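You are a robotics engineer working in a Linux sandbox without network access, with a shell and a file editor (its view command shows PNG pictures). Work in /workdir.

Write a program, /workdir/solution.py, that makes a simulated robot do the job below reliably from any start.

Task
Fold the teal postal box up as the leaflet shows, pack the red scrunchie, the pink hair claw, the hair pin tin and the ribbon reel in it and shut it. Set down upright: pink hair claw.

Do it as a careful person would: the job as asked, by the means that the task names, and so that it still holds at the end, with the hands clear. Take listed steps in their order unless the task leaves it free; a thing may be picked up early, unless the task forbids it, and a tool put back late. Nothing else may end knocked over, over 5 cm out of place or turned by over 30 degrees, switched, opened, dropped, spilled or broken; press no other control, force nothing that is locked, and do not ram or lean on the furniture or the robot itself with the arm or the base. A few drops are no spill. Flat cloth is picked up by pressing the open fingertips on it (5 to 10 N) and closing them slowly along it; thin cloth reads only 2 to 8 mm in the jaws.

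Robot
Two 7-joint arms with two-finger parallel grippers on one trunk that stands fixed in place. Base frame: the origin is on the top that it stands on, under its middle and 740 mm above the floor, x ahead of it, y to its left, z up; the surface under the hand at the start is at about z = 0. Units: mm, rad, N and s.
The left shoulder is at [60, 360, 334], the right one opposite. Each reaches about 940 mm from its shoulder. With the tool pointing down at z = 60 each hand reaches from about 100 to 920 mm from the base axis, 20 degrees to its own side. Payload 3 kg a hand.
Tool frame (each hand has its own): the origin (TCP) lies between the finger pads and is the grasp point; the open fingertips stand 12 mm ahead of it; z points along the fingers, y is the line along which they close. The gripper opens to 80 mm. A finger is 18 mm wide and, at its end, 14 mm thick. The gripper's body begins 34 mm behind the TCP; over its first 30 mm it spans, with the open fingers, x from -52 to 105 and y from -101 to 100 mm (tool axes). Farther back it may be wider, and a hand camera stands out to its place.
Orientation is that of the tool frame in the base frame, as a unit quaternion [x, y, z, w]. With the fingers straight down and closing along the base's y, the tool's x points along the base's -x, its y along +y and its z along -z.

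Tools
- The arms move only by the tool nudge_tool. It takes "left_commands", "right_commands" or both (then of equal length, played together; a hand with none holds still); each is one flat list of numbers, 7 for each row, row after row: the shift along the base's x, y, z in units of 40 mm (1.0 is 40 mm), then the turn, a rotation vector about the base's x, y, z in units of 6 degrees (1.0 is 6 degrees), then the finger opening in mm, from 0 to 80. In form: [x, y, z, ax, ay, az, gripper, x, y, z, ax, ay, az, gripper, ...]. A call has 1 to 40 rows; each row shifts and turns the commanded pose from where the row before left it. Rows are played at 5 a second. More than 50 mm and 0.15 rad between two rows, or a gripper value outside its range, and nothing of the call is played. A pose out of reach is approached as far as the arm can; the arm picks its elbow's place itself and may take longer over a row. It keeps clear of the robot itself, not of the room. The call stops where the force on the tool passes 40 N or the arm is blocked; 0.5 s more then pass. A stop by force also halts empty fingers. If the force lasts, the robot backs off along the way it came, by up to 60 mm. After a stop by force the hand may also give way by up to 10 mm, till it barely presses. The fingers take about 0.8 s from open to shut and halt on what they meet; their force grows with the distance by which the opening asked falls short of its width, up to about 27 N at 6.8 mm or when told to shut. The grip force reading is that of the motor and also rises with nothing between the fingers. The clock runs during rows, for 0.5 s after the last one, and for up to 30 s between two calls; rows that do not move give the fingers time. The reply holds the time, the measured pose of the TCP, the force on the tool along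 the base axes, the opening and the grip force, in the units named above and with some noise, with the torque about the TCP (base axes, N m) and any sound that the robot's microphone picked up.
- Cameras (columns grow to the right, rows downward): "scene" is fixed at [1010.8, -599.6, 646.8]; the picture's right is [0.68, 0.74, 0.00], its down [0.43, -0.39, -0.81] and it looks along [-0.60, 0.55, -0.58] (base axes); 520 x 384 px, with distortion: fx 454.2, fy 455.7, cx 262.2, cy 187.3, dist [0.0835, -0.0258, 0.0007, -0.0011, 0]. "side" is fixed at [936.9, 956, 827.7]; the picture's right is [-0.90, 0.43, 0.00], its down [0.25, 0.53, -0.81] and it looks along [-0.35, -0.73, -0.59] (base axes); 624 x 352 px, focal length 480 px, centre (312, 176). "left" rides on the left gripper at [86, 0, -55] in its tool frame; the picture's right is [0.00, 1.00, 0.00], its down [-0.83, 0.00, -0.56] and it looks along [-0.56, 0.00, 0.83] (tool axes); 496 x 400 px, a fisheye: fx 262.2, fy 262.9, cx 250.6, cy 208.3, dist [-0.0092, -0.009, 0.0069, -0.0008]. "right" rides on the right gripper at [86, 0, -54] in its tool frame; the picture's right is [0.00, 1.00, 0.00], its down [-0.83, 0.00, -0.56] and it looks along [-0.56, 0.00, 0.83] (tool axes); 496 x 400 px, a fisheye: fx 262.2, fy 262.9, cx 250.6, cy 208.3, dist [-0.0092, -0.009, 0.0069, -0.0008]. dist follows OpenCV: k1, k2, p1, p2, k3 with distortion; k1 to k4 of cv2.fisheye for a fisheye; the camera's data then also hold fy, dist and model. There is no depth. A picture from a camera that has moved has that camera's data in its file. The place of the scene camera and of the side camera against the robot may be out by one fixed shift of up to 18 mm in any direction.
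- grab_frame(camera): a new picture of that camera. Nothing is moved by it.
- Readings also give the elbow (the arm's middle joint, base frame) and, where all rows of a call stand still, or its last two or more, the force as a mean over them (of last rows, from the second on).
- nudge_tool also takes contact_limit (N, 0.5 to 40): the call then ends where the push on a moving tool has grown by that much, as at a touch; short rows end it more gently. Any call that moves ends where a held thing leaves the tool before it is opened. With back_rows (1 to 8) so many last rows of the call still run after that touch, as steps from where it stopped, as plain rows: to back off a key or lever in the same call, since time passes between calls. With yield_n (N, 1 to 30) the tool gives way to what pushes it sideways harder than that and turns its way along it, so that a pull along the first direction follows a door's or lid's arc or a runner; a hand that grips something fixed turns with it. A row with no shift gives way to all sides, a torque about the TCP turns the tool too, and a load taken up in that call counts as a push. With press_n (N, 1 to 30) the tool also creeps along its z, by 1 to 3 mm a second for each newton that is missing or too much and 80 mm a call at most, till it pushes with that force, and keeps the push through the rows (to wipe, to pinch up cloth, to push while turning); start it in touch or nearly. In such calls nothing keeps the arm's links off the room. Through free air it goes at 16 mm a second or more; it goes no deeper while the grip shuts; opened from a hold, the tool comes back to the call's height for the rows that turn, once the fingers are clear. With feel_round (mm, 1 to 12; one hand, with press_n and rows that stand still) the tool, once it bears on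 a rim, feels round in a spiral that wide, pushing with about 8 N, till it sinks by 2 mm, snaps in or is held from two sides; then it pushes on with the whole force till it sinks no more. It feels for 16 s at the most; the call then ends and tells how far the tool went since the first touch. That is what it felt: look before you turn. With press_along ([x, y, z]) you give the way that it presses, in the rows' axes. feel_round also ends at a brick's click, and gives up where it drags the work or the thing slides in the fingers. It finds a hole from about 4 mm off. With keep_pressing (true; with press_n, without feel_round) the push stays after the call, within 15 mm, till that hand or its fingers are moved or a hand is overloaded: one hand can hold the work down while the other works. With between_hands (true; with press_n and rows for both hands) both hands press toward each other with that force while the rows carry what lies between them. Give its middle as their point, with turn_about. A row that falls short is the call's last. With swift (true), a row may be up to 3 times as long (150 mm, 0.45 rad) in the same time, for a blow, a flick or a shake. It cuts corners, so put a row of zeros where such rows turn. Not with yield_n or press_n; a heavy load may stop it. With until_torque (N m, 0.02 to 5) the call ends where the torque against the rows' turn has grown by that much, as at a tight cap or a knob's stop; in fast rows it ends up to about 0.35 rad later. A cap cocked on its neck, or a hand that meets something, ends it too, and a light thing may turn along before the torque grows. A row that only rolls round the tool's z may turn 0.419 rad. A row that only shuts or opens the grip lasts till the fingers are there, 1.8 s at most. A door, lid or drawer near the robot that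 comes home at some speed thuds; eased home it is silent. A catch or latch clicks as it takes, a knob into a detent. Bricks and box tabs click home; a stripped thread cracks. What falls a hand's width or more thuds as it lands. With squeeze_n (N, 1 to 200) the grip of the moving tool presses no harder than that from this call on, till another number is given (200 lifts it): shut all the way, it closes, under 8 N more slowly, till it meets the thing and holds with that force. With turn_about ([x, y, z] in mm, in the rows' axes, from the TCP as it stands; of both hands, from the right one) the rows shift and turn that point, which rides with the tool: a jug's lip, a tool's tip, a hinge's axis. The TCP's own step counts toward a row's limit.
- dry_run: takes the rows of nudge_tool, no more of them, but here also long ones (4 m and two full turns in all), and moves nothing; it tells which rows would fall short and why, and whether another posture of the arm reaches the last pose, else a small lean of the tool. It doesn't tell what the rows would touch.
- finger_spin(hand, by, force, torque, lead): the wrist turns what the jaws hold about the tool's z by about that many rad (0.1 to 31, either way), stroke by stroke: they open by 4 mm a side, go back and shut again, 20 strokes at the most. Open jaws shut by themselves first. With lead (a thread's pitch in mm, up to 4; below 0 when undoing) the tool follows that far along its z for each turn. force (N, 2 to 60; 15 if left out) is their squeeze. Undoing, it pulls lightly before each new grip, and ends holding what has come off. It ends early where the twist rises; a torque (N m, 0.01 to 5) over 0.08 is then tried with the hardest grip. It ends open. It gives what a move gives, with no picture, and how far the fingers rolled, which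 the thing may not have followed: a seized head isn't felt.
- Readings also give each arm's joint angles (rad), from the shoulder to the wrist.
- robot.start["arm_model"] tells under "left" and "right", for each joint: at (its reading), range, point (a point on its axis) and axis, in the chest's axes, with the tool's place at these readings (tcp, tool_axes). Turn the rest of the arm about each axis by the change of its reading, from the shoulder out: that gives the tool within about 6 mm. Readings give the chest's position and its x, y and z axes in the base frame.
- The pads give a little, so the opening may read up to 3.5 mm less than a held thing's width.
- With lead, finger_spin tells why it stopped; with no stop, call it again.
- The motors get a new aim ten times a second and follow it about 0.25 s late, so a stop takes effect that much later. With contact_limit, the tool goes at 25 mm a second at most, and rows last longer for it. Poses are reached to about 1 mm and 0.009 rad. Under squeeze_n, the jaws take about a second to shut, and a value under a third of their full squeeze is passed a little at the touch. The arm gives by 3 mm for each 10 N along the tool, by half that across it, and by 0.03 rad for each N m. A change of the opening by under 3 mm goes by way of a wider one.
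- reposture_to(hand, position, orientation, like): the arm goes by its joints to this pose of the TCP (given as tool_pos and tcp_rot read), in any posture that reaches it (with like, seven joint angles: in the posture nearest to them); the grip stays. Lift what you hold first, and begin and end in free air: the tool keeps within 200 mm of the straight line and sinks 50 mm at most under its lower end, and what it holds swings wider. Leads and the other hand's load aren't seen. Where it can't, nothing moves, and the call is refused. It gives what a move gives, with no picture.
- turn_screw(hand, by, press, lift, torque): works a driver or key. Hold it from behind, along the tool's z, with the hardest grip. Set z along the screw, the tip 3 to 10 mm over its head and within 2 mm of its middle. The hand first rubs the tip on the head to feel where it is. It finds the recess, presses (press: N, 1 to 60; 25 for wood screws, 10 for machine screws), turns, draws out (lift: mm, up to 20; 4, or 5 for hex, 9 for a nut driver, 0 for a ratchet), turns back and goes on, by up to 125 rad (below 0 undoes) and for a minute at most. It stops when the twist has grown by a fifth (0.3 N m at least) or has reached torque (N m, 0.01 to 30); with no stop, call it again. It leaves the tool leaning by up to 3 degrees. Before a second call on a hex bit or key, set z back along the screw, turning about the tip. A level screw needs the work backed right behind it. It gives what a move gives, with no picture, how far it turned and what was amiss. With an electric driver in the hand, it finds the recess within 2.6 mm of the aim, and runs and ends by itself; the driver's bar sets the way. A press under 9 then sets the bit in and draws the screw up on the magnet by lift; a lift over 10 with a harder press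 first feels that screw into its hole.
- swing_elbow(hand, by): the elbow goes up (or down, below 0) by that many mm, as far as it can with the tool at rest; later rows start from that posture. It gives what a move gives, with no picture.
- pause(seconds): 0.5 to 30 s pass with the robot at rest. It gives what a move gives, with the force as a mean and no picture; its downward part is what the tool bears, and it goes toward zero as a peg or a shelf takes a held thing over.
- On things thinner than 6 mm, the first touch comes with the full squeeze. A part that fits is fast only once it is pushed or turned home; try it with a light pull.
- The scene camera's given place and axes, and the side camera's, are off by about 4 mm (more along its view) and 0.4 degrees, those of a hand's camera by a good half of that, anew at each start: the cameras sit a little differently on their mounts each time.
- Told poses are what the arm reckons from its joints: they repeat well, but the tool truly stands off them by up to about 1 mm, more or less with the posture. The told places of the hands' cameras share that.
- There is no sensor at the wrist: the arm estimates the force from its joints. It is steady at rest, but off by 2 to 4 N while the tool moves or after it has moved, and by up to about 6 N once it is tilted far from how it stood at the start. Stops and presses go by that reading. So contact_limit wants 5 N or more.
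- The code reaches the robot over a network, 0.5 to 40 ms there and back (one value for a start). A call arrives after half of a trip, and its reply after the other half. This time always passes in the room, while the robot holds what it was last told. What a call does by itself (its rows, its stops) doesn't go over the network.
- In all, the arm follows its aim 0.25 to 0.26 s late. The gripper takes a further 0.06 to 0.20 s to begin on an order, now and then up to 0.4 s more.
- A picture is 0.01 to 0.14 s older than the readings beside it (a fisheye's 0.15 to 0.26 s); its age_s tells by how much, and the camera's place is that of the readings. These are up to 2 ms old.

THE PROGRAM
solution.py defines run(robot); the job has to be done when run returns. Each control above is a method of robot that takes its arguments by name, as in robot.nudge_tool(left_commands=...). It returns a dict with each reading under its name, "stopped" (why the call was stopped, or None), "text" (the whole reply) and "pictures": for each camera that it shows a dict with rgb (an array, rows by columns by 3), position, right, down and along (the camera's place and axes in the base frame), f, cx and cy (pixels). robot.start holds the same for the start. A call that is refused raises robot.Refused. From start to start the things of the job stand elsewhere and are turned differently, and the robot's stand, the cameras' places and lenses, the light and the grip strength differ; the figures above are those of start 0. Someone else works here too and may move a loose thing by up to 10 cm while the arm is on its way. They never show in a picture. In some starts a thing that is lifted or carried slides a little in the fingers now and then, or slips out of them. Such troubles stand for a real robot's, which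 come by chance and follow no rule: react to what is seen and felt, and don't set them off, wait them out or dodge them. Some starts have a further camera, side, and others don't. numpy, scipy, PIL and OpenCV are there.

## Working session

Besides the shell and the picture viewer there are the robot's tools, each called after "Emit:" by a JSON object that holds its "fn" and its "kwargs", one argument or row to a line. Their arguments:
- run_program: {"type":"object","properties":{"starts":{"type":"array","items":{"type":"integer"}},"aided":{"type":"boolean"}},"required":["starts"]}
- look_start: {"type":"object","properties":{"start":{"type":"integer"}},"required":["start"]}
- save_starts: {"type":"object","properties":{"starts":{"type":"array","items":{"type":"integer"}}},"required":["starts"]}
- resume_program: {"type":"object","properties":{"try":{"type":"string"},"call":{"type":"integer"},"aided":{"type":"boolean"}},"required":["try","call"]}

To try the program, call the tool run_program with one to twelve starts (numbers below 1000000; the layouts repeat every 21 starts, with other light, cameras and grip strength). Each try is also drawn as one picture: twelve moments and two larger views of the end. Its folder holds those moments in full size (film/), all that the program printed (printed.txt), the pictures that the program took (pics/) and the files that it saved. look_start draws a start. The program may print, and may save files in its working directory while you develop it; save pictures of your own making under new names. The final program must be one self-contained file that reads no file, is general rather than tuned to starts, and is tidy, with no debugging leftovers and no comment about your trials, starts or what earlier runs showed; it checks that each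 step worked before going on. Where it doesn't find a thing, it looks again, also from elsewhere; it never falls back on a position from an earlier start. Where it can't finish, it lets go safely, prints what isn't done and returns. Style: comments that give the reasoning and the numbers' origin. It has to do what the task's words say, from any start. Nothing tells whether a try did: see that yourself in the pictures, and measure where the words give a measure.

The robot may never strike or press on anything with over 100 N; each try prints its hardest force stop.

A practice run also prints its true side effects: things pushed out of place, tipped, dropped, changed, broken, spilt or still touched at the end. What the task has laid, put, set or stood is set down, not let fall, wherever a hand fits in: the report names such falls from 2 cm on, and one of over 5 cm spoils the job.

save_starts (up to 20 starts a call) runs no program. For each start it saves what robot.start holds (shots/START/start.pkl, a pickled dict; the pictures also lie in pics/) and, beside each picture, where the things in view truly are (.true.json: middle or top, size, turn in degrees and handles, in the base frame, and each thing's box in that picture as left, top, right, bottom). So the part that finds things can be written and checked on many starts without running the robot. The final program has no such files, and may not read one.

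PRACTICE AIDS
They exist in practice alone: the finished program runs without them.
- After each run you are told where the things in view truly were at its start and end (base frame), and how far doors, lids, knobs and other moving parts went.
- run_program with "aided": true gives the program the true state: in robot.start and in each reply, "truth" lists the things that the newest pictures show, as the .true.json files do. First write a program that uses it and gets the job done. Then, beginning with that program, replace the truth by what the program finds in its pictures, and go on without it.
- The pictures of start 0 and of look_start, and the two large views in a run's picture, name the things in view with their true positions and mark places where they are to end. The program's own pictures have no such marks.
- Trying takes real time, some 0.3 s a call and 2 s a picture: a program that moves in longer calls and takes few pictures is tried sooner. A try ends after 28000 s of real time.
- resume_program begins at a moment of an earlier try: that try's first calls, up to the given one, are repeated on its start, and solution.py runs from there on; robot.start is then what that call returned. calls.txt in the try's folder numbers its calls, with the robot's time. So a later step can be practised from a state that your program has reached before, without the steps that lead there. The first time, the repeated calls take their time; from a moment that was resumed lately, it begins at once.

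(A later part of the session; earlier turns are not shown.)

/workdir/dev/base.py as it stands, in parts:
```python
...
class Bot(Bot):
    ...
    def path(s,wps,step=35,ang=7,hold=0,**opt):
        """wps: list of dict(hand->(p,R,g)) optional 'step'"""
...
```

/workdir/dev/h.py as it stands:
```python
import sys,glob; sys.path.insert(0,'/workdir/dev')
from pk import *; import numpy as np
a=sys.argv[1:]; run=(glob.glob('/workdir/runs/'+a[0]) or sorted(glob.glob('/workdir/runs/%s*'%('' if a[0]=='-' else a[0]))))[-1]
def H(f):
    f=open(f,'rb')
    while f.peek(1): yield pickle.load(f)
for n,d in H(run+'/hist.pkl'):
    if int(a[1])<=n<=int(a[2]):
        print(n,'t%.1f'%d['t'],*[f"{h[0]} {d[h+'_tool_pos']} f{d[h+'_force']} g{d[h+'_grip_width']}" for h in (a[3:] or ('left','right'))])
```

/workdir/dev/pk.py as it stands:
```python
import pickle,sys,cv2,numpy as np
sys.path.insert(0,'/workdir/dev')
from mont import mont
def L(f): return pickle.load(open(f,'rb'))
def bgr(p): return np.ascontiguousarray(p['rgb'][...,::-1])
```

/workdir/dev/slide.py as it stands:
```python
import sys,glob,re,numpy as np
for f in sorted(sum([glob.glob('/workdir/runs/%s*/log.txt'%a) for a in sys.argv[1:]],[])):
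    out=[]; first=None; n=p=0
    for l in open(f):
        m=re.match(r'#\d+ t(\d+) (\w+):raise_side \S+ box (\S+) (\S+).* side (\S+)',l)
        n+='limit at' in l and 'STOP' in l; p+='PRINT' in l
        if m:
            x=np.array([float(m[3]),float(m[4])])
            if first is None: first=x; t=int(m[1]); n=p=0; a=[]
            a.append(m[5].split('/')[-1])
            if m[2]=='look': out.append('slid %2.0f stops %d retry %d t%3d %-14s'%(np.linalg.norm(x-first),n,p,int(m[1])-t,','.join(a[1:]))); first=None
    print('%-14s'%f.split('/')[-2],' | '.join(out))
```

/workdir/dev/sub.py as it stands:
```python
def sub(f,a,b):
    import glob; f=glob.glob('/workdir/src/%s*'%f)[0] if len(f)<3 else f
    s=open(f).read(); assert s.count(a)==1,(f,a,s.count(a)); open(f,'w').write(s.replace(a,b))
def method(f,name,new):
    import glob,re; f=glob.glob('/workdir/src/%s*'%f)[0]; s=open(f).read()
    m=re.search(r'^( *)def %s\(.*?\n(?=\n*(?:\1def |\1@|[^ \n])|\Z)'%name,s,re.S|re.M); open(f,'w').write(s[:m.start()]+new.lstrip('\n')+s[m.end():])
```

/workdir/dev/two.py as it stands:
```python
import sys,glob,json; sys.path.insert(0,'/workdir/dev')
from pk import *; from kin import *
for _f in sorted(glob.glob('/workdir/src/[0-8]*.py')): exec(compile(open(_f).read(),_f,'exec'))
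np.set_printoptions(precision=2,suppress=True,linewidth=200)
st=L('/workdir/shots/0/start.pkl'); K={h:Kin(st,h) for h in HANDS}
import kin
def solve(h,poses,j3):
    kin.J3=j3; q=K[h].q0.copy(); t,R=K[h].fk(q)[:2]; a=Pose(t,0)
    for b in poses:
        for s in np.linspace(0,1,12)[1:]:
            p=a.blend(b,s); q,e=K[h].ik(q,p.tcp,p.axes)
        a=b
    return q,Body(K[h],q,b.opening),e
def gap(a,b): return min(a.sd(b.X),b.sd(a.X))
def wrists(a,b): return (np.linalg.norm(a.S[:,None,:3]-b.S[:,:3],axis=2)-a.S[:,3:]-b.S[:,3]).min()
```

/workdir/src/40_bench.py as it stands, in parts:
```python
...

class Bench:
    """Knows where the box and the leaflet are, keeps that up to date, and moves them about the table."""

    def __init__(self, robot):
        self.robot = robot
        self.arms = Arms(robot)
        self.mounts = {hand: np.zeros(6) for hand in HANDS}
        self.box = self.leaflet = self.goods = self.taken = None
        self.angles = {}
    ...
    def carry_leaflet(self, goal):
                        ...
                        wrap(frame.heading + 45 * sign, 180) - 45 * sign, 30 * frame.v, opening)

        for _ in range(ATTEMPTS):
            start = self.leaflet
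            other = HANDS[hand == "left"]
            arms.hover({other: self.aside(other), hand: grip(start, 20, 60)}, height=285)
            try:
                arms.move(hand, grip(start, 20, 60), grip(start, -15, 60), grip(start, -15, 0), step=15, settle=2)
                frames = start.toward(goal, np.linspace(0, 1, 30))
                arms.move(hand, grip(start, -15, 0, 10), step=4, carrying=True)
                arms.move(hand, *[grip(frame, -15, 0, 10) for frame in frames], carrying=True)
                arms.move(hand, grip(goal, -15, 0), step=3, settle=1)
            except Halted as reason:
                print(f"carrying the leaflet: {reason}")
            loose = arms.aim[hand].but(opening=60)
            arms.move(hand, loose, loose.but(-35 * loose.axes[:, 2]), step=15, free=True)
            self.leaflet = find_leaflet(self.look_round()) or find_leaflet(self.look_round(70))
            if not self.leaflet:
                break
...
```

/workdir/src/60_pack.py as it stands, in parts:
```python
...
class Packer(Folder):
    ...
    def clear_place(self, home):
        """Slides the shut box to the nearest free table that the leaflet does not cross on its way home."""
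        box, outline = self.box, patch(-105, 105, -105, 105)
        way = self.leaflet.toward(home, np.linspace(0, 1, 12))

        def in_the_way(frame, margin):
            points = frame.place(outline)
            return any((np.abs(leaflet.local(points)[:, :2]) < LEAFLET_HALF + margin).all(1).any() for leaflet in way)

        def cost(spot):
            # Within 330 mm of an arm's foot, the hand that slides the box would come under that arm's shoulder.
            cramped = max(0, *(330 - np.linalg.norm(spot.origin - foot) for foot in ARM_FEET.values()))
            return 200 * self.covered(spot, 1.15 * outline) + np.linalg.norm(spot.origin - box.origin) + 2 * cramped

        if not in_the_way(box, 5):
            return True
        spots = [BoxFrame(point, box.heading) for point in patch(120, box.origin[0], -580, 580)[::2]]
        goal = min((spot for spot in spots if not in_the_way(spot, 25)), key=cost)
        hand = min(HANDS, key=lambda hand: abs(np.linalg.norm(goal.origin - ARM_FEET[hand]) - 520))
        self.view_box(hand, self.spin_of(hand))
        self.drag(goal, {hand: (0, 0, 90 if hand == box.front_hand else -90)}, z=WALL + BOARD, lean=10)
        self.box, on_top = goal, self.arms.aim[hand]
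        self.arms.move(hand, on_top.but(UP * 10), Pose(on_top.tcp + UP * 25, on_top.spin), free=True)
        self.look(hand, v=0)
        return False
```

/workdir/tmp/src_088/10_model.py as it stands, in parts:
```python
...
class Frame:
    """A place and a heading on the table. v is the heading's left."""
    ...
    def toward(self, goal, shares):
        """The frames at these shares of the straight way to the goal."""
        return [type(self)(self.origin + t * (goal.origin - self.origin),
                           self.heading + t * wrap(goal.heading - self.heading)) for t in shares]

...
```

Emit:
{"fn": "run_program", "kwargs": {
  "starts": [46,101,108,109,110,112,6],
  "aided": true
}}

```text
start 46: the program ran to its end; ended at 161 s after 80 calls; force stops 0; side effects: none; picture: runs/106_start46/film.png
truly, at the start (base frame, mm): teal postal box middle [526.0, 61.0, 2.0], turned 5.0 degrees; red scrunchie middle [495.0, -223.0, 14.0], its own corners [[517.0, -240.0, 14.0], [516.0, -204.0, 13.0], [472.0, -204.0, 13.0], [471.0, -238.0, 14.0]], 73% lying open; teal postal box inside top [526.0, 63.0, 3.0], turned 5.0 degrees; pink hair claw middle [491.0, -305.0, 19.0], turned 87.0 degrees; hair pin tin middle [401.0, -301.0, 14.0], turned 87.0 degrees; ribbon reel middle [405.0, -219.0, 15.0], turned 87.0 degrees; teal postal box right side middle [642.0, 71.0, 2.0], turned to 0.0 degrees (shut 90.0, open 0.0); teal postal box right front ear middle [652.0, -51.0, 2.0], turned to -0.0 degrees (shut 90.0, open 0.0); teal postal box front wall middle [536.0, -60.0, 2.0], turned to -0.0 degrees (shut 90.0, open 0.0); teal postal box wall top middle [539.0, -87.0, 2.0], turned to -0.0 degrees (shut 90.0, open 0.0); teal postal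 box right back ear middle [632.0, 191.0, 2.0], turned to 0.0 degrees (shut 90.0, open 0.0); teal postal box inner wall middle [541.0, -115.0, 2.0], turned to 0.0 degrees (shut 90.0, open 0.0); teal postal box back wall middle [516.0, 182.0, 2.0], turned to -0.0 degrees (shut 90.0, open 0.0); teal postal box left side middle [411.0, 52.0, 2.0], turned to 0.0 degrees (shut 90.0, open 0.0); teal postal box left front ear middle [421.0, -70.0, 2.0], turned to -0.0 degrees (shut 90.0, open 0.0); teal postal box right lid wing middle [612.0, 310.0, 2.0], turned to 0.0 degrees (shut 90.0, open 0.0)
truly, at the end (base frame, mm): teal postal box middle [520.0, 71.0, 2.0], turned -1.0 degrees; red scrunchie middle [495.0, -223.0, 14.0], its own corners [[517.0, -240.0, 14.0], [516.0, -204.0, 13.0], [472.0, -204.0, 13.0], [471.0, -238.0, 14.0]], 73% lying open; teal postal box inside top [520.0, 72.0, 3.0], turned -1.0 degrees; pink hair claw middle [491.0, -305.0, 19.0], turned 87.0 degrees; hair pin tin middle [401.0, -301.0, 14.0], turned 87.0 degrees; ribbon reel middle [405.0, -219.0, 15.0], turned 87.0 degrees; teal postal box inner wall middle [517.0, -106.0, 2.0], turned to -0.0 degrees (shut 90.0, open 0.0); order tray middle [448.0, -262.0, 6.0], turned 87.0 degrees; teal postal box wall top middle [517.0, -78.0, 2.0], turned to -0.0 degrees (shut 90.0, open 0.0); teal postal box right front ear middle [613.0, -53.0, 26.0], turned to -0.9 degrees (shut 90.0, open 0.0); teal postal box front wall middle [518.0, -50.0, 2.0], turned to 0.0 degrees (shut 90.0, open 0.0); teal postal box left front ear middle [423.0, -50.0, 26.0], turned to -0.7 degrees (shut 90.0, open 0.0); teal postal box right side middle [614.0, 69.0, 26.0], turned to 82.9 degrees (shut 90.0, open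 0.0); teal postal box left side middle [425.0, 73.0, 26.0], turned to 82.4 degrees (shut 90.0, open 0.0); teal postal box right back ear middle [617.0, 190.0, 26.0], turned to -0.9 degrees (shut 90.0, open 0.0); teal postal box left back ear middle [427.0, 193.0, 26.0], turned to -0.7 degrees (shut 90.0, open 0.0)
truly, parts that move: teal postal box right side turns from 90 (shut) to 0 (open) degrees: 0 at the start, 0 to 139.7 on the way, 82.9 at the end; teal postal box right front ear turns from 90 (shut) to 0 (open) degrees: -0 at the start, -10.7 to -0 on the way, -0.9 at the end; teal postal box front wall turns from 90 (shut) to 0 (open) degrees: -0 at the start, -0 to 0.1 on the way, 0 at the end; teal postal box wall top turns from 90 (shut) to 0 (open) degrees: -0 at the start, -0 to -0 on the way, -0 at the end; teal postal box right back ear turns from 90 (shut) to 0 (open) degrees: 0 at the start, -10.7 to 0 on the way, -0.9 at the end; teal postal box inner wall turns from 90 (shut) to 0 (open) degrees: 0 at the start, 0 to 0 on the way, -0 at the end; teal postal box back wall turns from 90 (shut) to 0 (open) degrees: -0 at the start, -0 to 0.1 on the way, 0.1 at the end; teal postal box left side turns from 90 (shut) to 0 (open) degrees: 0 at the start, 0 to 139 on the way, 82.4 at the end

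start 101: the program ran to its end; ended at 184 s after 93 calls; force stops 0; side effects: none; picture: runs/106_start101/film.png
truly, at the start (base frame, mm): teal postal box middle [461.0, 63.0, 2.0], turned -10.0 degrees; red scrunchie middle [471.0, -235.0, 14.0], its own corners [[494.0, -251.0, 14.0], [489.0, -215.0, 13.0], [446.0, -219.0, 13.0], [448.0, -253.0, 14.0]], 72% lying open; teal postal box inside top [461.0, 65.0, 3.0], turned -10.0 degrees; pink hair claw middle [474.0, -317.0, 19.0], turned 93.0 degrees; hair pin tin middle [384.0, -322.0, 14.0], turned 93.0 degrees; ribbon reel middle [381.0, -240.0, 15.0], turned 93.0 degrees; teal postal box right side middle [575.0, 43.0, 2.0], turned to 0.0 degrees (shut 90.0, open 0.0); teal postal box right front ear middle [553.0, -78.0, 2.0], turned to -0.0 degrees (shut 90.0, open 0.0); teal postal box front wall middle [439.0, -56.0, 2.0], turned to -0.0 degrees (shut 90.0, open 0.0); teal postal box wall top middle [435.0, -84.0, 2.0], turned to -0.0 degrees (shut 90.0, open 0.0); teal postal box inner wall middle [430.0, -111.0, 2.0], turned to 0.0 degrees (shut 90.0, open 0.0); teal postal box right back ear middle [596.0, 161.0, 2.0], turned to 0.0 degrees (shut 90.0, open 0.0); teal postal box back wall middle [482.0, 183.0, 2.0], turned to -0.0 degrees (shut 90.0, open 0.0); teal postal box left side middle [347.0, 84.0, 2.0], turned to 0.0 degrees (shut 90.0, open 0.0); order tray middle [428.0, -279.0, 6.0], turned 93.0 degrees; teal postal box left front ear middle [325.0, -37.0, 2.0], turned to -0.0 degrees (shut 90.0, open 0.0)
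truly, at the end (base frame, mm): teal postal box middle [525.0, 67.0, 2.0], turned 3.0 degrees; red scrunchie middle [471.0, -235.0, 14.0], its own corners [[494.0, -251.0, 14.0], [489.0, -215.0, 13.0], [446.0, -219.0, 13.0], [448.0, -253.0, 14.0]], 72% lying open; teal postal box inside top [525.0, 69.0, 3.0], turned 3.0 degrees; pink hair claw middle [474.0, -317.0, 19.0], turned 93.0 degrees; hair pin tin middle [384.0, -322.0, 14.0], turned 93.0 degrees; ribbon reel middle [381.0, -240.0, 15.0], turned 93.0 degrees; teal postal box inner wall middle [535.0, -109.0, 2.0], turned to -0.0 degrees (shut 90.0, open 0.0); teal postal box wall top middle [533.0, -82.0, 2.0], turned to -0.0 degrees (shut 90.0, open 0.0); teal postal box right front ear middle [626.0, -50.0, 26.0], turned to -0.9 degrees (shut 90.0, open 0.0); teal postal box front wall middle [532.0, -54.0, 2.0], turned to 0.1 degrees (shut 90.0, open 0.0); order tray middle [428.0, -279.0, 6.0], turned 93.0 degrees; teal postal box left front ear middle [437.0, -60.0, 26.0], turned to -0.8 degrees (shut 90.0, open 0.0); teal postal box right side middle [619.0, 73.0, 26.0], turned to 84.1 degrees (shut 90.0, open 0.0); teal postal box left side middle [431.0, 62.0, 26.0], turned to 82.6 degrees (shut 90.0, open 0.0); teal postal box right back ear middle [613.0, 193.0, 26.0], turned to -0.9 degrees (shut 90.0, open 0.0); teal postal box left back ear middle [424.0, 183.0, 26.0], turned to -0.8 degrees (shut 90.0, open 0.0)
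truly, parts that move: teal postal box right side turns from 90 (shut) to 0 (open) degrees: 0 at the start, 0 to 141.7 on the way, 84.1 at the end; teal postal box right front ear turns from 90 (shut) to 0 (open) degrees: -0 at the start, -14.8 to -0 on the way, -0.9 at the end; teal postal box front wall turns from 90 (shut) to 0 (open) degrees: -0 at the start, -0 to 0.1 on the way, 0.1 at the end; teal postal box wall top turns from 90 (shut) to 0 (open) degrees: -0 at the start, -0 to -0 on the way, -0 at the end; teal postal box inner wall turns from 90 (shut) to 0 (open) degrees: 0 at the start, 0 to 0 on the way, -0 at the end; teal postal box right back ear turns from 90 (shut) to 0 (open) degrees: 0 at the start, -14.8 to 0 on the way, -0.9 at the end; teal postal box back wall turns from 90 (shut) to 0 (open) degrees: -0 at the start, -0 to 0.1 on the way, 0.1 at the end; teal postal box left side turns from 90 (shut) to 0 (open) degrees: 0 at the start, 0 to 139.2 on the way, 82.6 at the end

start 108: the program ran to its end; ended at 165 s after 79 calls; force stops 0; side effects: none; picture: runs/106_start108/film.png
truly, at the start (base frame, mm): teal postal box middle [458.0, 33.0, 2.0], turned -3.0 degrees; red scrunchie middle [471.0, -222.0, 14.0], its own corners [[495.0, -237.0, 14.0], [489.0, -201.0, 13.0], [445.0, -207.0, 13.0], [449.0, -241.0, 14.0]], 72% lying open; teal postal box inside top [459.0, 35.0, 3.0], turned -3.0 degrees; pink hair claw middle [478.0, -304.0, 19.0], turned 95.0 degrees; hair pin tin middle [388.0, -312.0, 14.0], turned 95.0 degrees; ribbon reel middle [381.0, -231.0, 15.0], turned 95.0 degrees; teal postal box right side middle [574.0, 27.0, 2.0], turned to 0.0 degrees (shut 90.0, open 0.0); teal postal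 box right back ear middle [581.0, 147.0, 2.0], turned to 0.0 degrees (shut 90.0, open 0.0); teal postal box back wall middle [465.0, 154.0, 2.0], turned to -0.0 degrees (shut 90.0, open 0.0); teal postal box right front ear middle [567.0, -96.0, 2.0], turned to -0.0 degrees (shut 90.0, open 0.0); teal postal box front wall middle [452.0, -88.0, 2.0], turned to -0.0 degrees (shut 90.0, open 0.0); teal postal box right lid wing middle [578.0, 267.0, 2.0], turned to 0.0 degrees (shut 90.0, open 0.0); teal postal box wall top middle [450.0, -116.0, 2.0], turned to -0.0 degrees (shut 90.0, open 0.0); teal postal box left side middle [342.0, 40.0, 2.0], turned to 0.0 degrees (shut 90.0, open 0.0); teal postal box lid middle [472.0, 270.0, 2.0], turned to 0.0 degrees (shut 90.0, open 0.0); teal postal box left back ear middle [350.0, 160.0, 2.0], turned to 0.0 degrees (shut 90.0, open 0.0)
truly, at the end (base frame, mm): teal postal box middle [528.0, 63.0, 2.0], turned -2.0 degrees; red scrunchie middle [471.0, -222.0, 14.0], its own corners [[495.0, -237.0, 14.0], [489.0, -201.0, 13.0], [445.0, -207.0, 13.0], [449.0, -241.0, 14.0]], 72% lying open; teal postal box inside top [528.0, 64.0, 3.0], turned -2.0 degrees; pink hair claw middle [478.0, -304.0, 19.0], turned 95.0 degrees; hair pin tin middle [388.0, -312.0, 14.0], turned 95.0 degrees; ribbon reel middle [381.0, -231.0, 15.0], turned 95.0 degrees; teal postal box inner wall middle [522.0, -114.0, 2.0], turned to -0.0 degrees (shut 90.0, open 0.0); teal postal box wall top middle [523.0, -87.0, 2.0], turned to -0.0 degrees (shut 90.0, open 0.0); order tray middle [429.0, -267.0, 6.0], turned 95.0 degrees; teal postal box right front ear middle [618.0, -63.0, 26.0], turned to -0.2 degrees (shut 90.0, open 0.0); teal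 postal box front wall middle [524.0, -59.0, 2.0], turned to 0.0 degrees (shut 90.0, open 0.0); teal postal box left front ear middle [429.0, -56.0, 26.0], turned to -0.6 degrees (shut 90.0, open 0.0); teal postal box right side middle [623.0, 59.0, 26.0], turned to 83.0 degrees (shut 90.0, open 0.0); teal postal box left side middle [434.0, 66.0, 26.0], turned to 82.7 degrees (shut 90.0, open 0.0); teal postal box right back ear middle [627.0, 180.0, 26.0], turned to -0.3 degrees (shut 90.0, open 0.0); teal postal box left back ear middle [438.0, 187.0, 26.0], turned to -0.6 degrees (shut 90.0, open 0.0)
truly, parts that move: teal postal box right side turns from 90 (shut) to 0 (open) degrees: 0 at the start, 0 to 139.9 on the way, 83 at the end; teal postal box right back ear turns from 90 (shut) to 0 (open) degrees: 0 at the start, -11.2 to 0 on the way, -0.3 at the end; teal postal box back wall turns from 90 (shut) to 0 (open) degrees: -0 at the start, -0 to 0.1 on the way, 0.1 at the end; teal postal box right front ear turns from 90 (shut) to 0 (open) degrees: -0 at the start, -11.2 to -0 on the way, -0.2 at the end; teal postal box front wall turns from 90 (shut) to 0 (open) degrees: -0 at the start, -0 to 0.1 on the way, 0 at the end; teal postal box right lid wing turns from 90 (shut) to 0 (open) degrees: 0 at the start, 0 to 0.2 on the way, 0.2 at the end; teal postal box wall top turns from 90 (shut) to 0 (open) degrees: -0 at the start, -0 to -0 on the way, -0 at the end; teal postal box left side turns from 90 (shut) to 0 (open) degrees: 0 at the start, 0 to 139.4 on the way, 82.7 at the end

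start 109: the program ran to its end; ended at 168 s after 84 calls; force stops 0; side effects: none; picture: runs/106_start109/film.png
truly, at the start (base frame, mm): teal postal box middle [526.0, 61.0, 2.0], turned 5.0 degrees; red scrunchie middle [495.0, -223.0, 14.0], its own corners [[517.0, -240.0, 14.0], [516.0, -204.0, 13.0], [472.0, -204.0, 13.0], [471.0, -238.0, 14.0]], 73% lying open; teal postal box inside top [526.0, 63.0, 3.0], turned 5.0 degrees; pink hair claw middle [491.0, -305.0, 19.0], turned 87.0 degrees; hair pin tin middle [401.0, -301.0, 14.0], turned 87.0 degrees; ribbon reel middle [405.0, -219.0, 15.0], turned 87.0 degrees; teal postal box right side middle [642.0, 71.0, 2.0], turned to 0.0 degrees (shut 90.0, open 0.0); teal postal box right front ear middle [652.0, -51.0, 2.0], turned to -0.0 degrees (shut 90.0, open 0.0); order tray middle [448.0, -262.0, 6.0], turned 87.0 degrees; teal postal box front wall middle [536.0, -60.0, 2.0], turned to -0.0 degrees (shut 90.0, open 0.0); teal postal box wall top middle [539.0, -87.0, 2.0], turned to -0.0 degrees (shut 90.0, open 0.0); teal postal box right back ear middle [632.0, 191.0, 2.0], turned to 0.0 degrees (shut 90.0, open 0.0); teal postal box inner wall middle [541.0, -115.0, 2.0], turned to 0.0 degrees (shut 90.0, open 0.0); teal postal box back wall middle [516.0, 182.0, 2.0], turned to -0.0 degrees (shut 90.0, open 0.0); teal postal box left side middle [411.0, 52.0, 2.0], turned to 0.0 degrees (shut 90.0, open 0.0); teal postal box left front ear middle [421.0, -70.0, 2.0], turned to -0.0 degrees (shut 90.0, open 0.0)
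truly, at the end (base frame, mm): teal postal box middle [520.0, 66.0, 2.0], turned 0.0 degrees; red scrunchie middle [495.0, -223.0, 14.0], its own corners [[517.0, -240.0, 14.0], [516.0, -204.0, 13.0], [472.0, -204.0, 13.0], [471.0, -238.0, 14.0]], 73% lying open; teal postal box inside top [520.0, 67.0, 3.0], turned 0.0 degrees; pink hair claw middle [491.0, -305.0, 19.0], turned 87.0 degrees; hair pin tin middle [401.0, -301.0, 14.0], turned 87.0 degrees; ribbon reel middle [405.0, -219.0, 15.0], turned 87.0 degrees; teal postal box inner wall middle [519.0, -111.0, 2.0], turned to -0.0 degrees (shut 90.0, open 0.0); order tray middle [448.0, -262.0, 6.0], turned 87.0 degrees; teal postal box wall top middle [519.0, -84.0, 2.0], turned to -0.0 degrees (shut 90.0, open 0.0); teal postal box front wall middle [519.0, -56.0, 2.0], turned to 0.1 degrees (shut 90.0, open 0.0); teal postal box right front ear middle [616.0, -57.0, 26.0], turned to -5.8 degrees (shut 90.0, open 0.0); teal postal box left front ear middle [424.0, -56.0, 26.0], turned to -0.6 degrees (shut 90.0, open 0.0); teal postal box right side middle [614.0, 65.0, 26.0], turned to 84.5 degrees (shut 90.0, open 0.0); teal postal box left side middle [425.0, 66.0, 26.0], turned to 82.8 degrees (shut 90.0, open 0.0); teal postal box right back ear middle [617.0, 186.0, 26.0], turned to -5.8 degrees (shut 90.0, open 0.0); teal postal box left back ear middle [426.0, 187.0, 26.0], turned to -0.6 degrees (shut 90.0, open 0.0)
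truly, parts that move: teal postal box right side turns from 90 (shut) to 0 (open) degrees: 0 at the start, 0 to 142.5 on the way, 84.5 at the end; teal postal box right front ear turns from 90 (shut) to 0 (open) degrees: -0 at the start, -17.9 to -0 on the way, -5.8 at the end; teal postal box front wall turns from 90 (shut) to 0 (open) degrees: -0 at the start, -0 to 0.1 on the way, 0.1 at the end; teal postal box wall top turns from 90 (shut) to 0 (open) degrees: -0 at the start, -0 to -0 on the way, -0 at the end; teal postal box right back ear turns from 90 (shut) to 0 (open) degrees: 0 at the start, -17.9 to 0 on the way, -5.8 at the end; teal postal box inner wall turns from 90 (shut) to 0 (open) degrees: 0 at the start, 0 to 0 on the way, -0 at the end; teal postal box back wall turns from 90 (shut) to 0 (open) degrees: -0 at the start, -0 to 0.1 on the way, 0.1 at the end; teal postal box left side turns from 90 (shut) to 0 (open) degrees: 0 at the start, 0 to 139.6 on the way, 82.8 at the end

start 110: the program ran to its end; ended at 198 s after 99 calls; force stops 2, the hardest at 40 N; side effects: none; picture: runs/106_start110/film.png
truly, at the start (base frame, mm): teal postal box middle [462.0, 61.0, 2.0], turned 10.0 degrees; red scrunchie middle [485.0, -225.0, 14.0], its own corners [[508.0, -242.0, 14.0], [505.0, -206.0, 13.0], [461.0, -208.0, 13.0], [462.0, -242.0, 14.0]], 72% lying open; teal postal box inside top [462.0, 62.0, 3.0], turned 10.0 degrees; pink hair claw middle [485.0, -307.0, 19.0], turned 90.0 degrees; hair pin tin middle [395.0, -307.0, 14.0], turned 90.0 degrees; ribbon reel middle [395.0, -225.0, 15.0], turned 90.0 degrees; teal postal box front wall middle [484.0, -59.0, 2.0], turned to -0.0 degrees (shut 90.0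, open 0.0); teal postal box right front ear middle [598.0, -39.0, 2.0], turned to -0.0 degrees (shut 90.0, open 0.0); teal postal box right side middle [576.0, 82.0, 2.0], turned to 0.0 degrees (shut 90.0, open 0.0); teal postal box wall top middle [489.0, -86.0, 2.0], turned to -0.0 degrees (shut 90.0, open 0.0); teal postal box inner wall middle [494.0, -113.0, 2.0], turned to 0.0 degrees (shut 90.0, open 0.0); teal postal box left front ear middle [370.0, -81.0, 2.0], turned to -0.0 degrees (shut 90.0, open 0.0); teal postal box left side middle [348.0, 39.0, 2.0], turned to 0.0 degrees (shut 90.0, open 0.0); teal postal box back wall middle [440.0, 180.0, 2.0], turned to -0.0 degrees (shut 90.0, open 0.0); teal postal box right back ear middle [554.0, 200.0, 2.0], turned to 0.0 degrees (shut 90.0, open 0.0); teal postal box left back ear middle [326.0, 158.0, 2.0], turned to 0.0 degrees (shut 90.0, open 0.0)
truly, at the end (base frame, mm): teal postal box middle [522.0, 75.0, 2.0], turned 2.0 degrees; red scrunchie middle [485.0, -225.0, 14.0], its own corners [[508.0, -242.0, 14.0], [505.0, -206.0, 13.0], [461.0, -208.0, 13.0], [462.0, -242.0, 14.0]], 72% lying open; teal postal box inside top [522.0, 76.0, 3.0], turned 2.0 degrees; pink hair claw middle [485.0, -307.0, 19.0], turned 90.0 degrees; hair pin tin middle [395.0, -307.0, 14.0], turned 90.0 degrees; ribbon reel middle [395.0, -225.0, 15.0], turned 90.0 degrees; teal postal box inner wall middle [528.0, -102.0, 2.0], turned to 0.0 degrees (shut 90.0, open 0.0); teal postal box wall top middle [527.0, -74.0, 2.0], turned to 0.0 degrees (shut 90.0, open 0.0); order tray middle [440.0, -266.0, 6.0], turned 90.0 degrees; teal postal box right front ear middle [623.0, -44.0, 26.0], turned to -5.7 degrees (shut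 90.0, open 0.0); teal postal box front wall middle [526.0, -47.0, 2.0], turned to 0.0 degrees (shut 90.0, open 0.0); teal postal box left front ear middle [431.0, -51.0, 26.0], turned to -0.9 degrees (shut 90.0, open 0.0); teal postal box right side middle [616.0, 78.0, 26.0], turned to 84.5 degrees (shut 90.0, open 0.0); teal postal box left side middle [427.0, 71.0, 26.0], turned to 82.5 degrees (shut 90.0, open 0.0); teal postal box right back ear middle [614.0, 199.0, 26.0], turned to -5.5 degrees (shut 90.0, open 0.0); teal postal box left back ear middle [423.0, 192.0, 26.0], turned to -0.8 degrees (shut 90.0, open 0.0)
truly, parts that move: teal postal box front wall turns from 90 (shut) to 0 (open) degrees: -0 at the start, -0 to 0.1 on the way, 0 at the end; teal postal box right front ear turns from 90 (shut) to 0 (open) degrees: -0 at the start, -17.8 to -0 on the way, -5.7 at the end; teal postal box right side turns from 90 (shut) to 0 (open) degrees: 0 at the start, 0 to 142.5 on the way, 84.5 at the end; teal postal box wall top turns from 90 (shut) to 0 (open) degrees: -0 at the start, -0 to -0 on the way, 0 at the end; teal postal box inner wall turns from 90 (shut) to 0 (open) degrees: 0 at the start, 0 to 0 on the way, 0 at the end; teal postal box left front ear turns from 90 (shut) to 0 (open) degrees: -0 at the start, -0.9 to 0.1 on the way, -0.9 at the end; teal postal box left side turns from 90 (shut) to 0 (open) degrees: 0 at the start, 0 to 139.6 on the way, 82.5 at the end; teal postal box back wall turns from 90 (shut) to 0 (open) degrees: -0 at the start, -0 to 0.1 on the way, 0.1 at the end
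moving the flat box into reach: stopped in row 6 (left hand): the force on the tool passed its limit at 40 N (the readings are from after the stop); the commanded pose is now the measured one
moving the flat box into reach: stopped in row 8 (left hand): the force on the tool passed its limit at 40 N (the readings are from after the stop); the commanded pose is now the measured one

start 112: the program ran to its end; ended at 226 s after 104 calls; force stops 0; side effects: none; picture: runs/106_start112/film.png
truly, at the start (base frame, mm): teal postal box middle [178.0, -178.0, 2.0], turned 171.0 degrees; red scrunchie middle [98.0, 129.0, 14.0], its own corners [[73.0, 143.0, 14.0], [81.0, 107.0, 13.0], [124.0, 116.0, 13.0], [118.0, 149.0, 14.0]], 72% lying open; teal postal box inside top [178.0, -180.0, 3.0], turned 171.0 degrees; pink hair claw middle [86.0, 211.0, 19.0], turned -82.0 degrees; hair pin tin middle [175.0, 223.0, 14.0], turned -82.0 degrees; ribbon reel middle [187.0, 142.0, 15.0], turned -82.0 degrees; box leaflet middle [484.0, -72.0, 133.0], turned -85.0 degrees; teal postal box left front ear middle [312.0, -76.0, 2.0], turned to -0.0 degrees (shut 90.0, open 0.0); teal postal box left side middle [293.0, -197.0, 2.0], turned to 0.0 degrees (shut 90.0, open 0.0)
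truly, at the end (base frame, mm): teal postal box middle [483.0, -48.0, 2.0], turned -178.0 degrees; red scrunchie middle [98.0, 129.0, 14.0], its own corners [[73.0, 143.0, 14.0], [81.0, 107.0, 13.0], [124.0, 116.0, 13.0], [118.0, 149.0, 14.0]], 72% lying open; teal postal box inside top [483.0, -49.0, 3.0], turned -178.0 degrees; pink hair claw middle [86.0, 211.0, 19.0], turned -82.0 degrees; hair pin tin middle [175.0, 223.0, 14.0], turned -82.0 degrees; ribbon reel middle [187.0, 142.0, 15.0], turned -82.0 degrees; teal postal box inner wall middle [478.0, 129.0, 2.0], turned to 0.0 degrees (shut 90.0, open 0.0); teal postal box wall top middle [479.0, 102.0, 2.0], turned to 0.0 degrees (shut 90.0, open 0.0); teal postal box left front ear middle [574.0, 78.0, 26.0], turned to -0.9 degrees (shut 90.0, open 0.0); teal postal box front wall middle [480.0, 74.0, 2.0], turned to 0.1 degrees (shut 90.0, open 0.0); teal postal box right front ear middle [384.0, 72.0, 26.0], turned to -0.9 degrees (shut 90.0, open 0.0); teal postal box left side middle [577.0, -45.0, 26.0], turned to 83.0 degrees (shut 90.0, open 0.0); teal postal box right side middle [388.0, -50.0, 26.0], turned to 82.0 degrees (shut 90.0, open 0.0); teal postal box left back ear middle [581.0, -166.0, 26.0], turned to -0.9 degrees (shut 90.0, open 0.0); teal postal box right back ear middle [391.0, -171.0, 26.0], turned to -0.9 degrees (shut 90.0, open 0.0); box leaflet middle [512.0, 497.0, 133.0], turned 0.0 degrees
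truly, parts that move: teal postal box left front ear turns from 90 (shut) to 0 (open) degrees: -0 at the start, -11.1 to 0.4 on the way, -0.9 at the end; teal postal box left side turns from 90 (shut) to 0 (open) degrees: 0 at the start, -0.1 to 139.9 on the way, 83 at the end; teal postal box left lid wing turns from 90 (shut) to 0 (open) degrees: 0 at the start, 0 to 0.2 on the way, 0.2 at the end; teal postal box wall top turns from 90 (shut) to 0 (open) degrees: -0 at the start, -0 to -0 on the way, 0 at the end; teal postal box inner wall turns from 90 (shut) to 0 (open) degrees: 0 at the start, 0 to 0 on the way, 0 at the end; teal postal box front wall turns from 90 (shut) to 0 (open) degrees: -0 at the start, -0 to 0.1 on the way, 0.1 at the end; teal postal box left back ear turns from 90 (shut) to 0 (open) degrees: 0 at the start, -11.1 to 0.3 on the way, -0.9 at the end; teal postal box back wall turns from 90 (shut) to 0 (open) degrees: -0 at the start, -0 to 0.1 on the way, 0.1 at the end

start 6: the program ran to its end; ended at 225 s after 104 calls; force stops 0; side effects: none; picture: runs/106_start6/film.png
truly, at the start (base frame, mm): teal postal box middle [65.0, -174.0, 2.0], turned -175.0 degrees; red scrunchie middle [98.0, 132.0, 14.0], its own corners [[76.0, 148.0, 14.0], [79.0, 112.0, 13.0], [122.0, 114.0, 13.0], [121.0, 148.0, 14.0]], 72% lying open; teal postal box inside top [66.0, -176.0, 3.0], turned -175.0 degrees; pink hair claw middle [98.0, 214.0, 19.0], turned -90.0 degrees; hair pin tin middle [188.0, 214.0, 14.0], turned -90.0 degrees; ribbon reel middle [188.0, 132.0, 15.0], turned -90.0 degrees; box leaflet middle [408.0, -185.0, 133.0], turned -81.0 degrees
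truly, at the end (base frame, mm): teal postal box middle [471.0, -49.0, 2.0], turned -177.0 degrees; red scrunchie middle [89.0, 133.0, 14.0], its own corners [[66.0, 149.0, 14.0], [70.0, 113.0, 13.0], [113.0, 116.0, 13.0], [111.0, 150.0, 14.0]], 72% lying open; teal postal box inside top [471.0, -51.0, 3.0], turned -177.0 degrees; pink hair claw middle [87.0, 215.0, 19.0], turned -89.0 degrees; hair pin tin middle [177.0, 217.0, 14.0], turned -89.0 degrees; ribbon reel middle [179.0, 136.0, 15.0], turned -89.0 degrees; teal postal box inner wall middle [461.0, 127.0, 2.0], turned to 0.0 degrees (shut 90.0, open 0.0); teal postal box wall top middle [462.0, 100.0, 2.0], turned to 0.0 degrees (shut 90.0, open 0.0); teal postal box left front ear middle [558.0, 79.0, 26.0], turned to -1.0 degrees (shut 90.0, open 0.0); teal postal box front wall middle [464.0, 72.0, 2.0], turned to 0.1 degrees (shut 90.0, open 0.0); teal postal box right front ear middle [369.0, 68.0, 26.0], turned to -0.7 degrees (shut 90.0, open 0.0); teal postal box right side middle [376.0, -55.0, 26.0], turned to 82.5 degrees (shut 90.0, open 0.0); teal postal box left side middle [565.0, -44.0, 26.0], turned to 83.8 degrees (shut 90.0, open 0.0); teal postal box right back ear middle [383.0, -175.0, 26.0], turned to -0.7 degrees (shut 90.0, open 0.0); teal postal box left back ear middle [573.0, -164.0, 26.0], turned to -1.0 degrees (shut 90.0, open 0.0); box leaflet middle [489.0, 494.0, 133.0], turned 0.0 degrees
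truly, parts that move: teal postal box left side turns from 90 (shut) to 0 (open) degrees: 0 at the start, -0.2 to 141.3 on the way, 83.8 at the end; teal postal box left back ear turns from 90 (shut) to 0 (open) degrees: 0 at the start, -14 to 0.3 on the way, -1 at the end; teal postal box left front ear turns from 90 (shut) to 0 (open) degrees: -0 at the start, -14 to 0.2 on the way, -1 at the end; teal postal box left lid wing turns from 90 (shut) to 0 (open) degrees: 0 at the start, 0 to 0.1 on the way, 0.1 at the end; teal postal box back wall turns from 90 (shut) to 0 (open) degrees: -0 at the start, -0 to 0.1 on the way, 0.1 at the end; teal postal box front wall turns from 90 (shut) to 0 (open) degrees: -0 at the start, -0 to 0.1 on the way, 0.1 at the end; teal postal box wall top turns from 90 (shut) to 0 (open) degrees: -0 at the start, -0 to -0 on the way, 0 at the end; teal postal box inner wall turns from 90 (shut) to 0 (open) degrees: 0 at the start, 0 to 0 on the way, 0 at the end
```

```bash
cd /workdir && python3 dev/slide.py 106; grep -h "PRINT\|STOP\|TXT" runs/106*/log.txt | cut -c1-140
```

```text
106_start101   slid  1 stops 0 retry 0 t 48 34,84          | slid  1 stops 0 retry 0 t 48 30,83         
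106_start108   slid  1 stops 0 retry 0 t 51 32,83          | slid  4 stops 0 retry 0 t 49 30,83         
106_start109   slid  0 stops 0 retry 0 t 55 32,85          | slid  0 stops 0 retry 0 t 48 29,83         
106_start110   slid  1 stops 0 retry 0 t 48 34,85          | slid  5 stops 0 retry 0 t 48 31,82         
106_start112   slid  1 stops 0 retry 0 t 49 30,83          | slid  3 stops 0 retry 0 t 52 27,82         
106_start46    slid  1 stops 0 retry 0 t 48 33,83          | slid  3 stops 0 retry 0 t 48 30,82         
106_start6     slid  1 stops 0 retry 0 t 49 35,84          | slid  2 stops 0 retry 0 t 50 28,82         
  STOP 11 stopped in row 6 (left hand): the force on the tool passed its limit at 40 N 
PRINT moving the flat box into reach: stopped in row 6 (left hand): the force on the tool passed its limit at 40 N (the readings are from af
  STOP 21 stopped in row 8 (left hand): the force on the tool passed its limit at 40 N 
PRINT moving the flat box into reach: stopped in row 8 (left hand): the force on the tool passed its limit at 40 N (the readings are from af
```

```bash
cd /workdir && python3 - <<'E'
import sys,re; sys.path.insert(0,'dev')
from sub import *
sub('40','''class Bench:''','''def leaflet_way(start, goal):
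    """The frames on the leaflet's way, which bows out so that its corners clear the tray as it turns."""
    half, shares = start.toward(goal, [0.5])[0], np.linspace(0, 1, 15)
    half = Frame((max(start.origin[0], goal.origin[0]), half.origin[1]), half.heading)
    return start.toward(half, shares) + half.toward(goal, shares[1:])


class Bench:''')
sub('40','''                frames = start.toward(goal, np.linspace(0, 1, 30))
''','')
sub('40','''for frame in frames], carrying=True)''','''for frame in leaflet_way(start, goal)], carrying=True)''')
sub('60','''way = self.leaflet.toward(home, np.linspace(0, 1, 12))''','''way = leaflet_way(self.leaflet, home)[::2]''')
E
python3 dev/spots.py 103_start111 103_start100 103_start112 103_start115 100_start107 100_start102 100_start104; python3 dev/h.py 106_start110 7 22 | cut -c1-130; head -8 runs/106_start110/log.txt | cut -c1-100;  awk 'length>120{print FILENAME": "FNR": "$0}' src/*.py
```

```text
103_start111 [490.  30.] [ 150. -150.] {'left': (0, 0, 90)} [518, 228]
103_start100 [430.  30.] [ 420. -460.] {'right': (0, 0, -90)} [896, 374]
103_start112 [485.  30.] [240. -60.] {'left': (0, 0, 90)} [457, 350]
103_start115 [485.  30.] [180. -40.] {'left': (0, 0, 90)} [418, 342]
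100_start107 [485.  30.] [230. -30.] {'left': (0, 0, 90)} [425, 371]
100_start102 [480.  30.] [240. -40.] {'left': (0, 0, 90)} [439, 367]
100_start104 [485.  30.] [250. -50.] {'left': (0, 0, 90)} [452, 364]
7 t13.3 l [383.9, 308.1, 98.9] f[0.9, 0.3, -1.4] g0.0 r [460.9, 6.9, 98.8] f[-0.3, -0.2, -0.4] g0.0
8 t14.4 l [384.7, 306.9, 22.5] f[1.5, 0.2, -0.1] g0.0 r [462.0, 6.6, 22.9] f[0.3, 1.0, 0.1] g0.0
9 t16.3 l [384.5, 307.0, 22.8] f[1.9, 0.3, -0.2] g0.0 r [461.8, 6.3, 18.6] f[-0.8, -0.3, 8.7] g0.0
10 t18.2 l [384.1, 306.8, 17.8] f[-1.1, -0.4, 9.7] g0.0 r [461.8, 6.3, 18.6] f[-0.4, -0.4, 8.4] g0.0
11 t19.8 l [412.3, 314.1, 20.1] f[2.3, -0.1, 4.5] g0.0 r [479.4, 11.2, 20.0] f[2.6, -0.4, 3.2] g0.0
12 t22.1 l [410.9, 314.1, 116.7] f[0.7, 1.3, -1.2] g13.9 r [479.2, 11.2, 19.7] f[2.3, -0.8, 3.5] g0.0
13 t24.4 l [411.1, 314.0, 116.5] f[0.1, 1.2, -0.9] g13.9 r [478.0, 10.3, 116.9] f[-0.3, -0.1, -0.5] g13.9
14 t26.5 l [412.5, 430.3, 141.9] f[0.1, 0.4, 0.2] g13.9 r [453.1, 105.1, 263.9] f[-0.2, -0.2, -0.9] g80.0
16 t30.1 l [448.7, 436.2, 141.3] f[0.2, 1.0, -0.5] g13.9 r [547.1, -196.1, 141.3] f[-0.7, 1.2, -1.0] g80.0
17 t32.8 l [416.2, 313.8, 100.5] f[0.5, -0.4, 0.8] g0.0 r [482.2, 10.8, 99.9] f[0.7, -1.1, -0.6] g0.0
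18 t33.9 l [416.0, 313.9, 22.0] f[0.9, 1.5, 0.5] g0.0 r [484.8, 10.5, 22.9] f[0.1, 0.7, 0.6] g0.0
19 t35.8 l [416.0, 313.9, 22.1] f[0.8, 1.5, 0.4] g0.0 r [485.1, 10.9, 18.5] f[-1.4, -1.0, 9.1] g0.0
20 t37.7 l [416.1, 314.1, 17.8] f[-2.3, 0.1, 9.1] g0.0 r [485.1, 11.0, 18.4] f[-0.4, -2.3, 9.4] g0.0
21 t39.7 l [466.9, 327.2, 19.8] f[2.4, 0.3, 3.7] g0.0 r [512.4, 21.5, 19.7] f[2.0, -0.4, 4.5] g0.0
22 t42.1 l [465.2, 327.1, 116.3] f[-0.1, 0.8, -1.7] g13.9 r [512.2, 21.6, 19.5] f[1.7, -0.1, 4.7] g0.0
  cal [461.4  62.9   0. ] 10.6 1.00 0.99 0.98 0.98 [ 0.1  2.3 -2.  -0.2  0.   0.1] [-0.1  3.  -0.5 -
  STOP 11 stopped in row 6 (left hand): the force on the tool passed its limit at 40 N 
PRINT moving the flat box into reach: stopped in row 6 (left hand): the force on the tool passed its
#15 t26 look:insist 0.85 box 485 67 8.9 err 0.8 1.4 0.0  
  STOP 21 stopped in row 8 (left hand): the force on the tool passed its limit at 40 N 
PRINT moving the flat box into reach: stopped in row 8 (left hand): the force on the tool passed its
#25 t46 look:insist 0.97 box 517 79 5.9 err 0.6 3.6 0.2  
#33 t62 look:bring_blank 0.94 box 526 78 4.1 err 1.0 2.8 0.1  
src/00_core.py: 266:             self.reading = self.robot.reposture_to(hand=hand, position=pose.tcp.tolist(), like=list(map(float, upright)),
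src/10_model.py: 88:         return np.linalg.norm(self.origin - other.origin) < distance and abs(wrap(self.heading - other.heading)) < degrees
src/20_vision.py: 148:     doubt = np.r_[10, 10, 10, [40 if name in loose else 5 for name in names], [2.5, 2.5, 4, 0.25, 0.25, 0.25] * len(mounts)]
src/40_bench.py: 215:         places = {way: BoxFrame(place.place((0, -way, 0)), place.heading) for way in range(80, 161 if place.skew else 81, 5)}
src/50_fold.py: 9:     """The leaflet's steps. Numbers are in box axes; spins and leans keep the hands clear of the walls and each other."""
src/50_fold.py: 180:                      (-160, 60, 0, 0), (-135, 66, 0, 20), (-122, 67, 5, 35), (-110, 68, 10, 50), (-88, 67, 20, 60)], step=12)
src/50_fold.py: 270:         self.arms.press(hand, 30, -UP, *[Pose(down.tcp - across * 34 * sin(lean), down.spin, down.lean + across[:2] * lean,
src/50_fold.py: 364:         arms.move(hand, *[jaws(angle, 8) for angle in range(55, 150, 10)], jaws(155, 4), jaws(162, 0), step=15, settle=10)
src/60_pack.py: 28:         for spin, height, within in ((spin, height, 150), (easy, 260, 250), (easy + 90, 330, 350), (easy - 90, 330, 350)):
```

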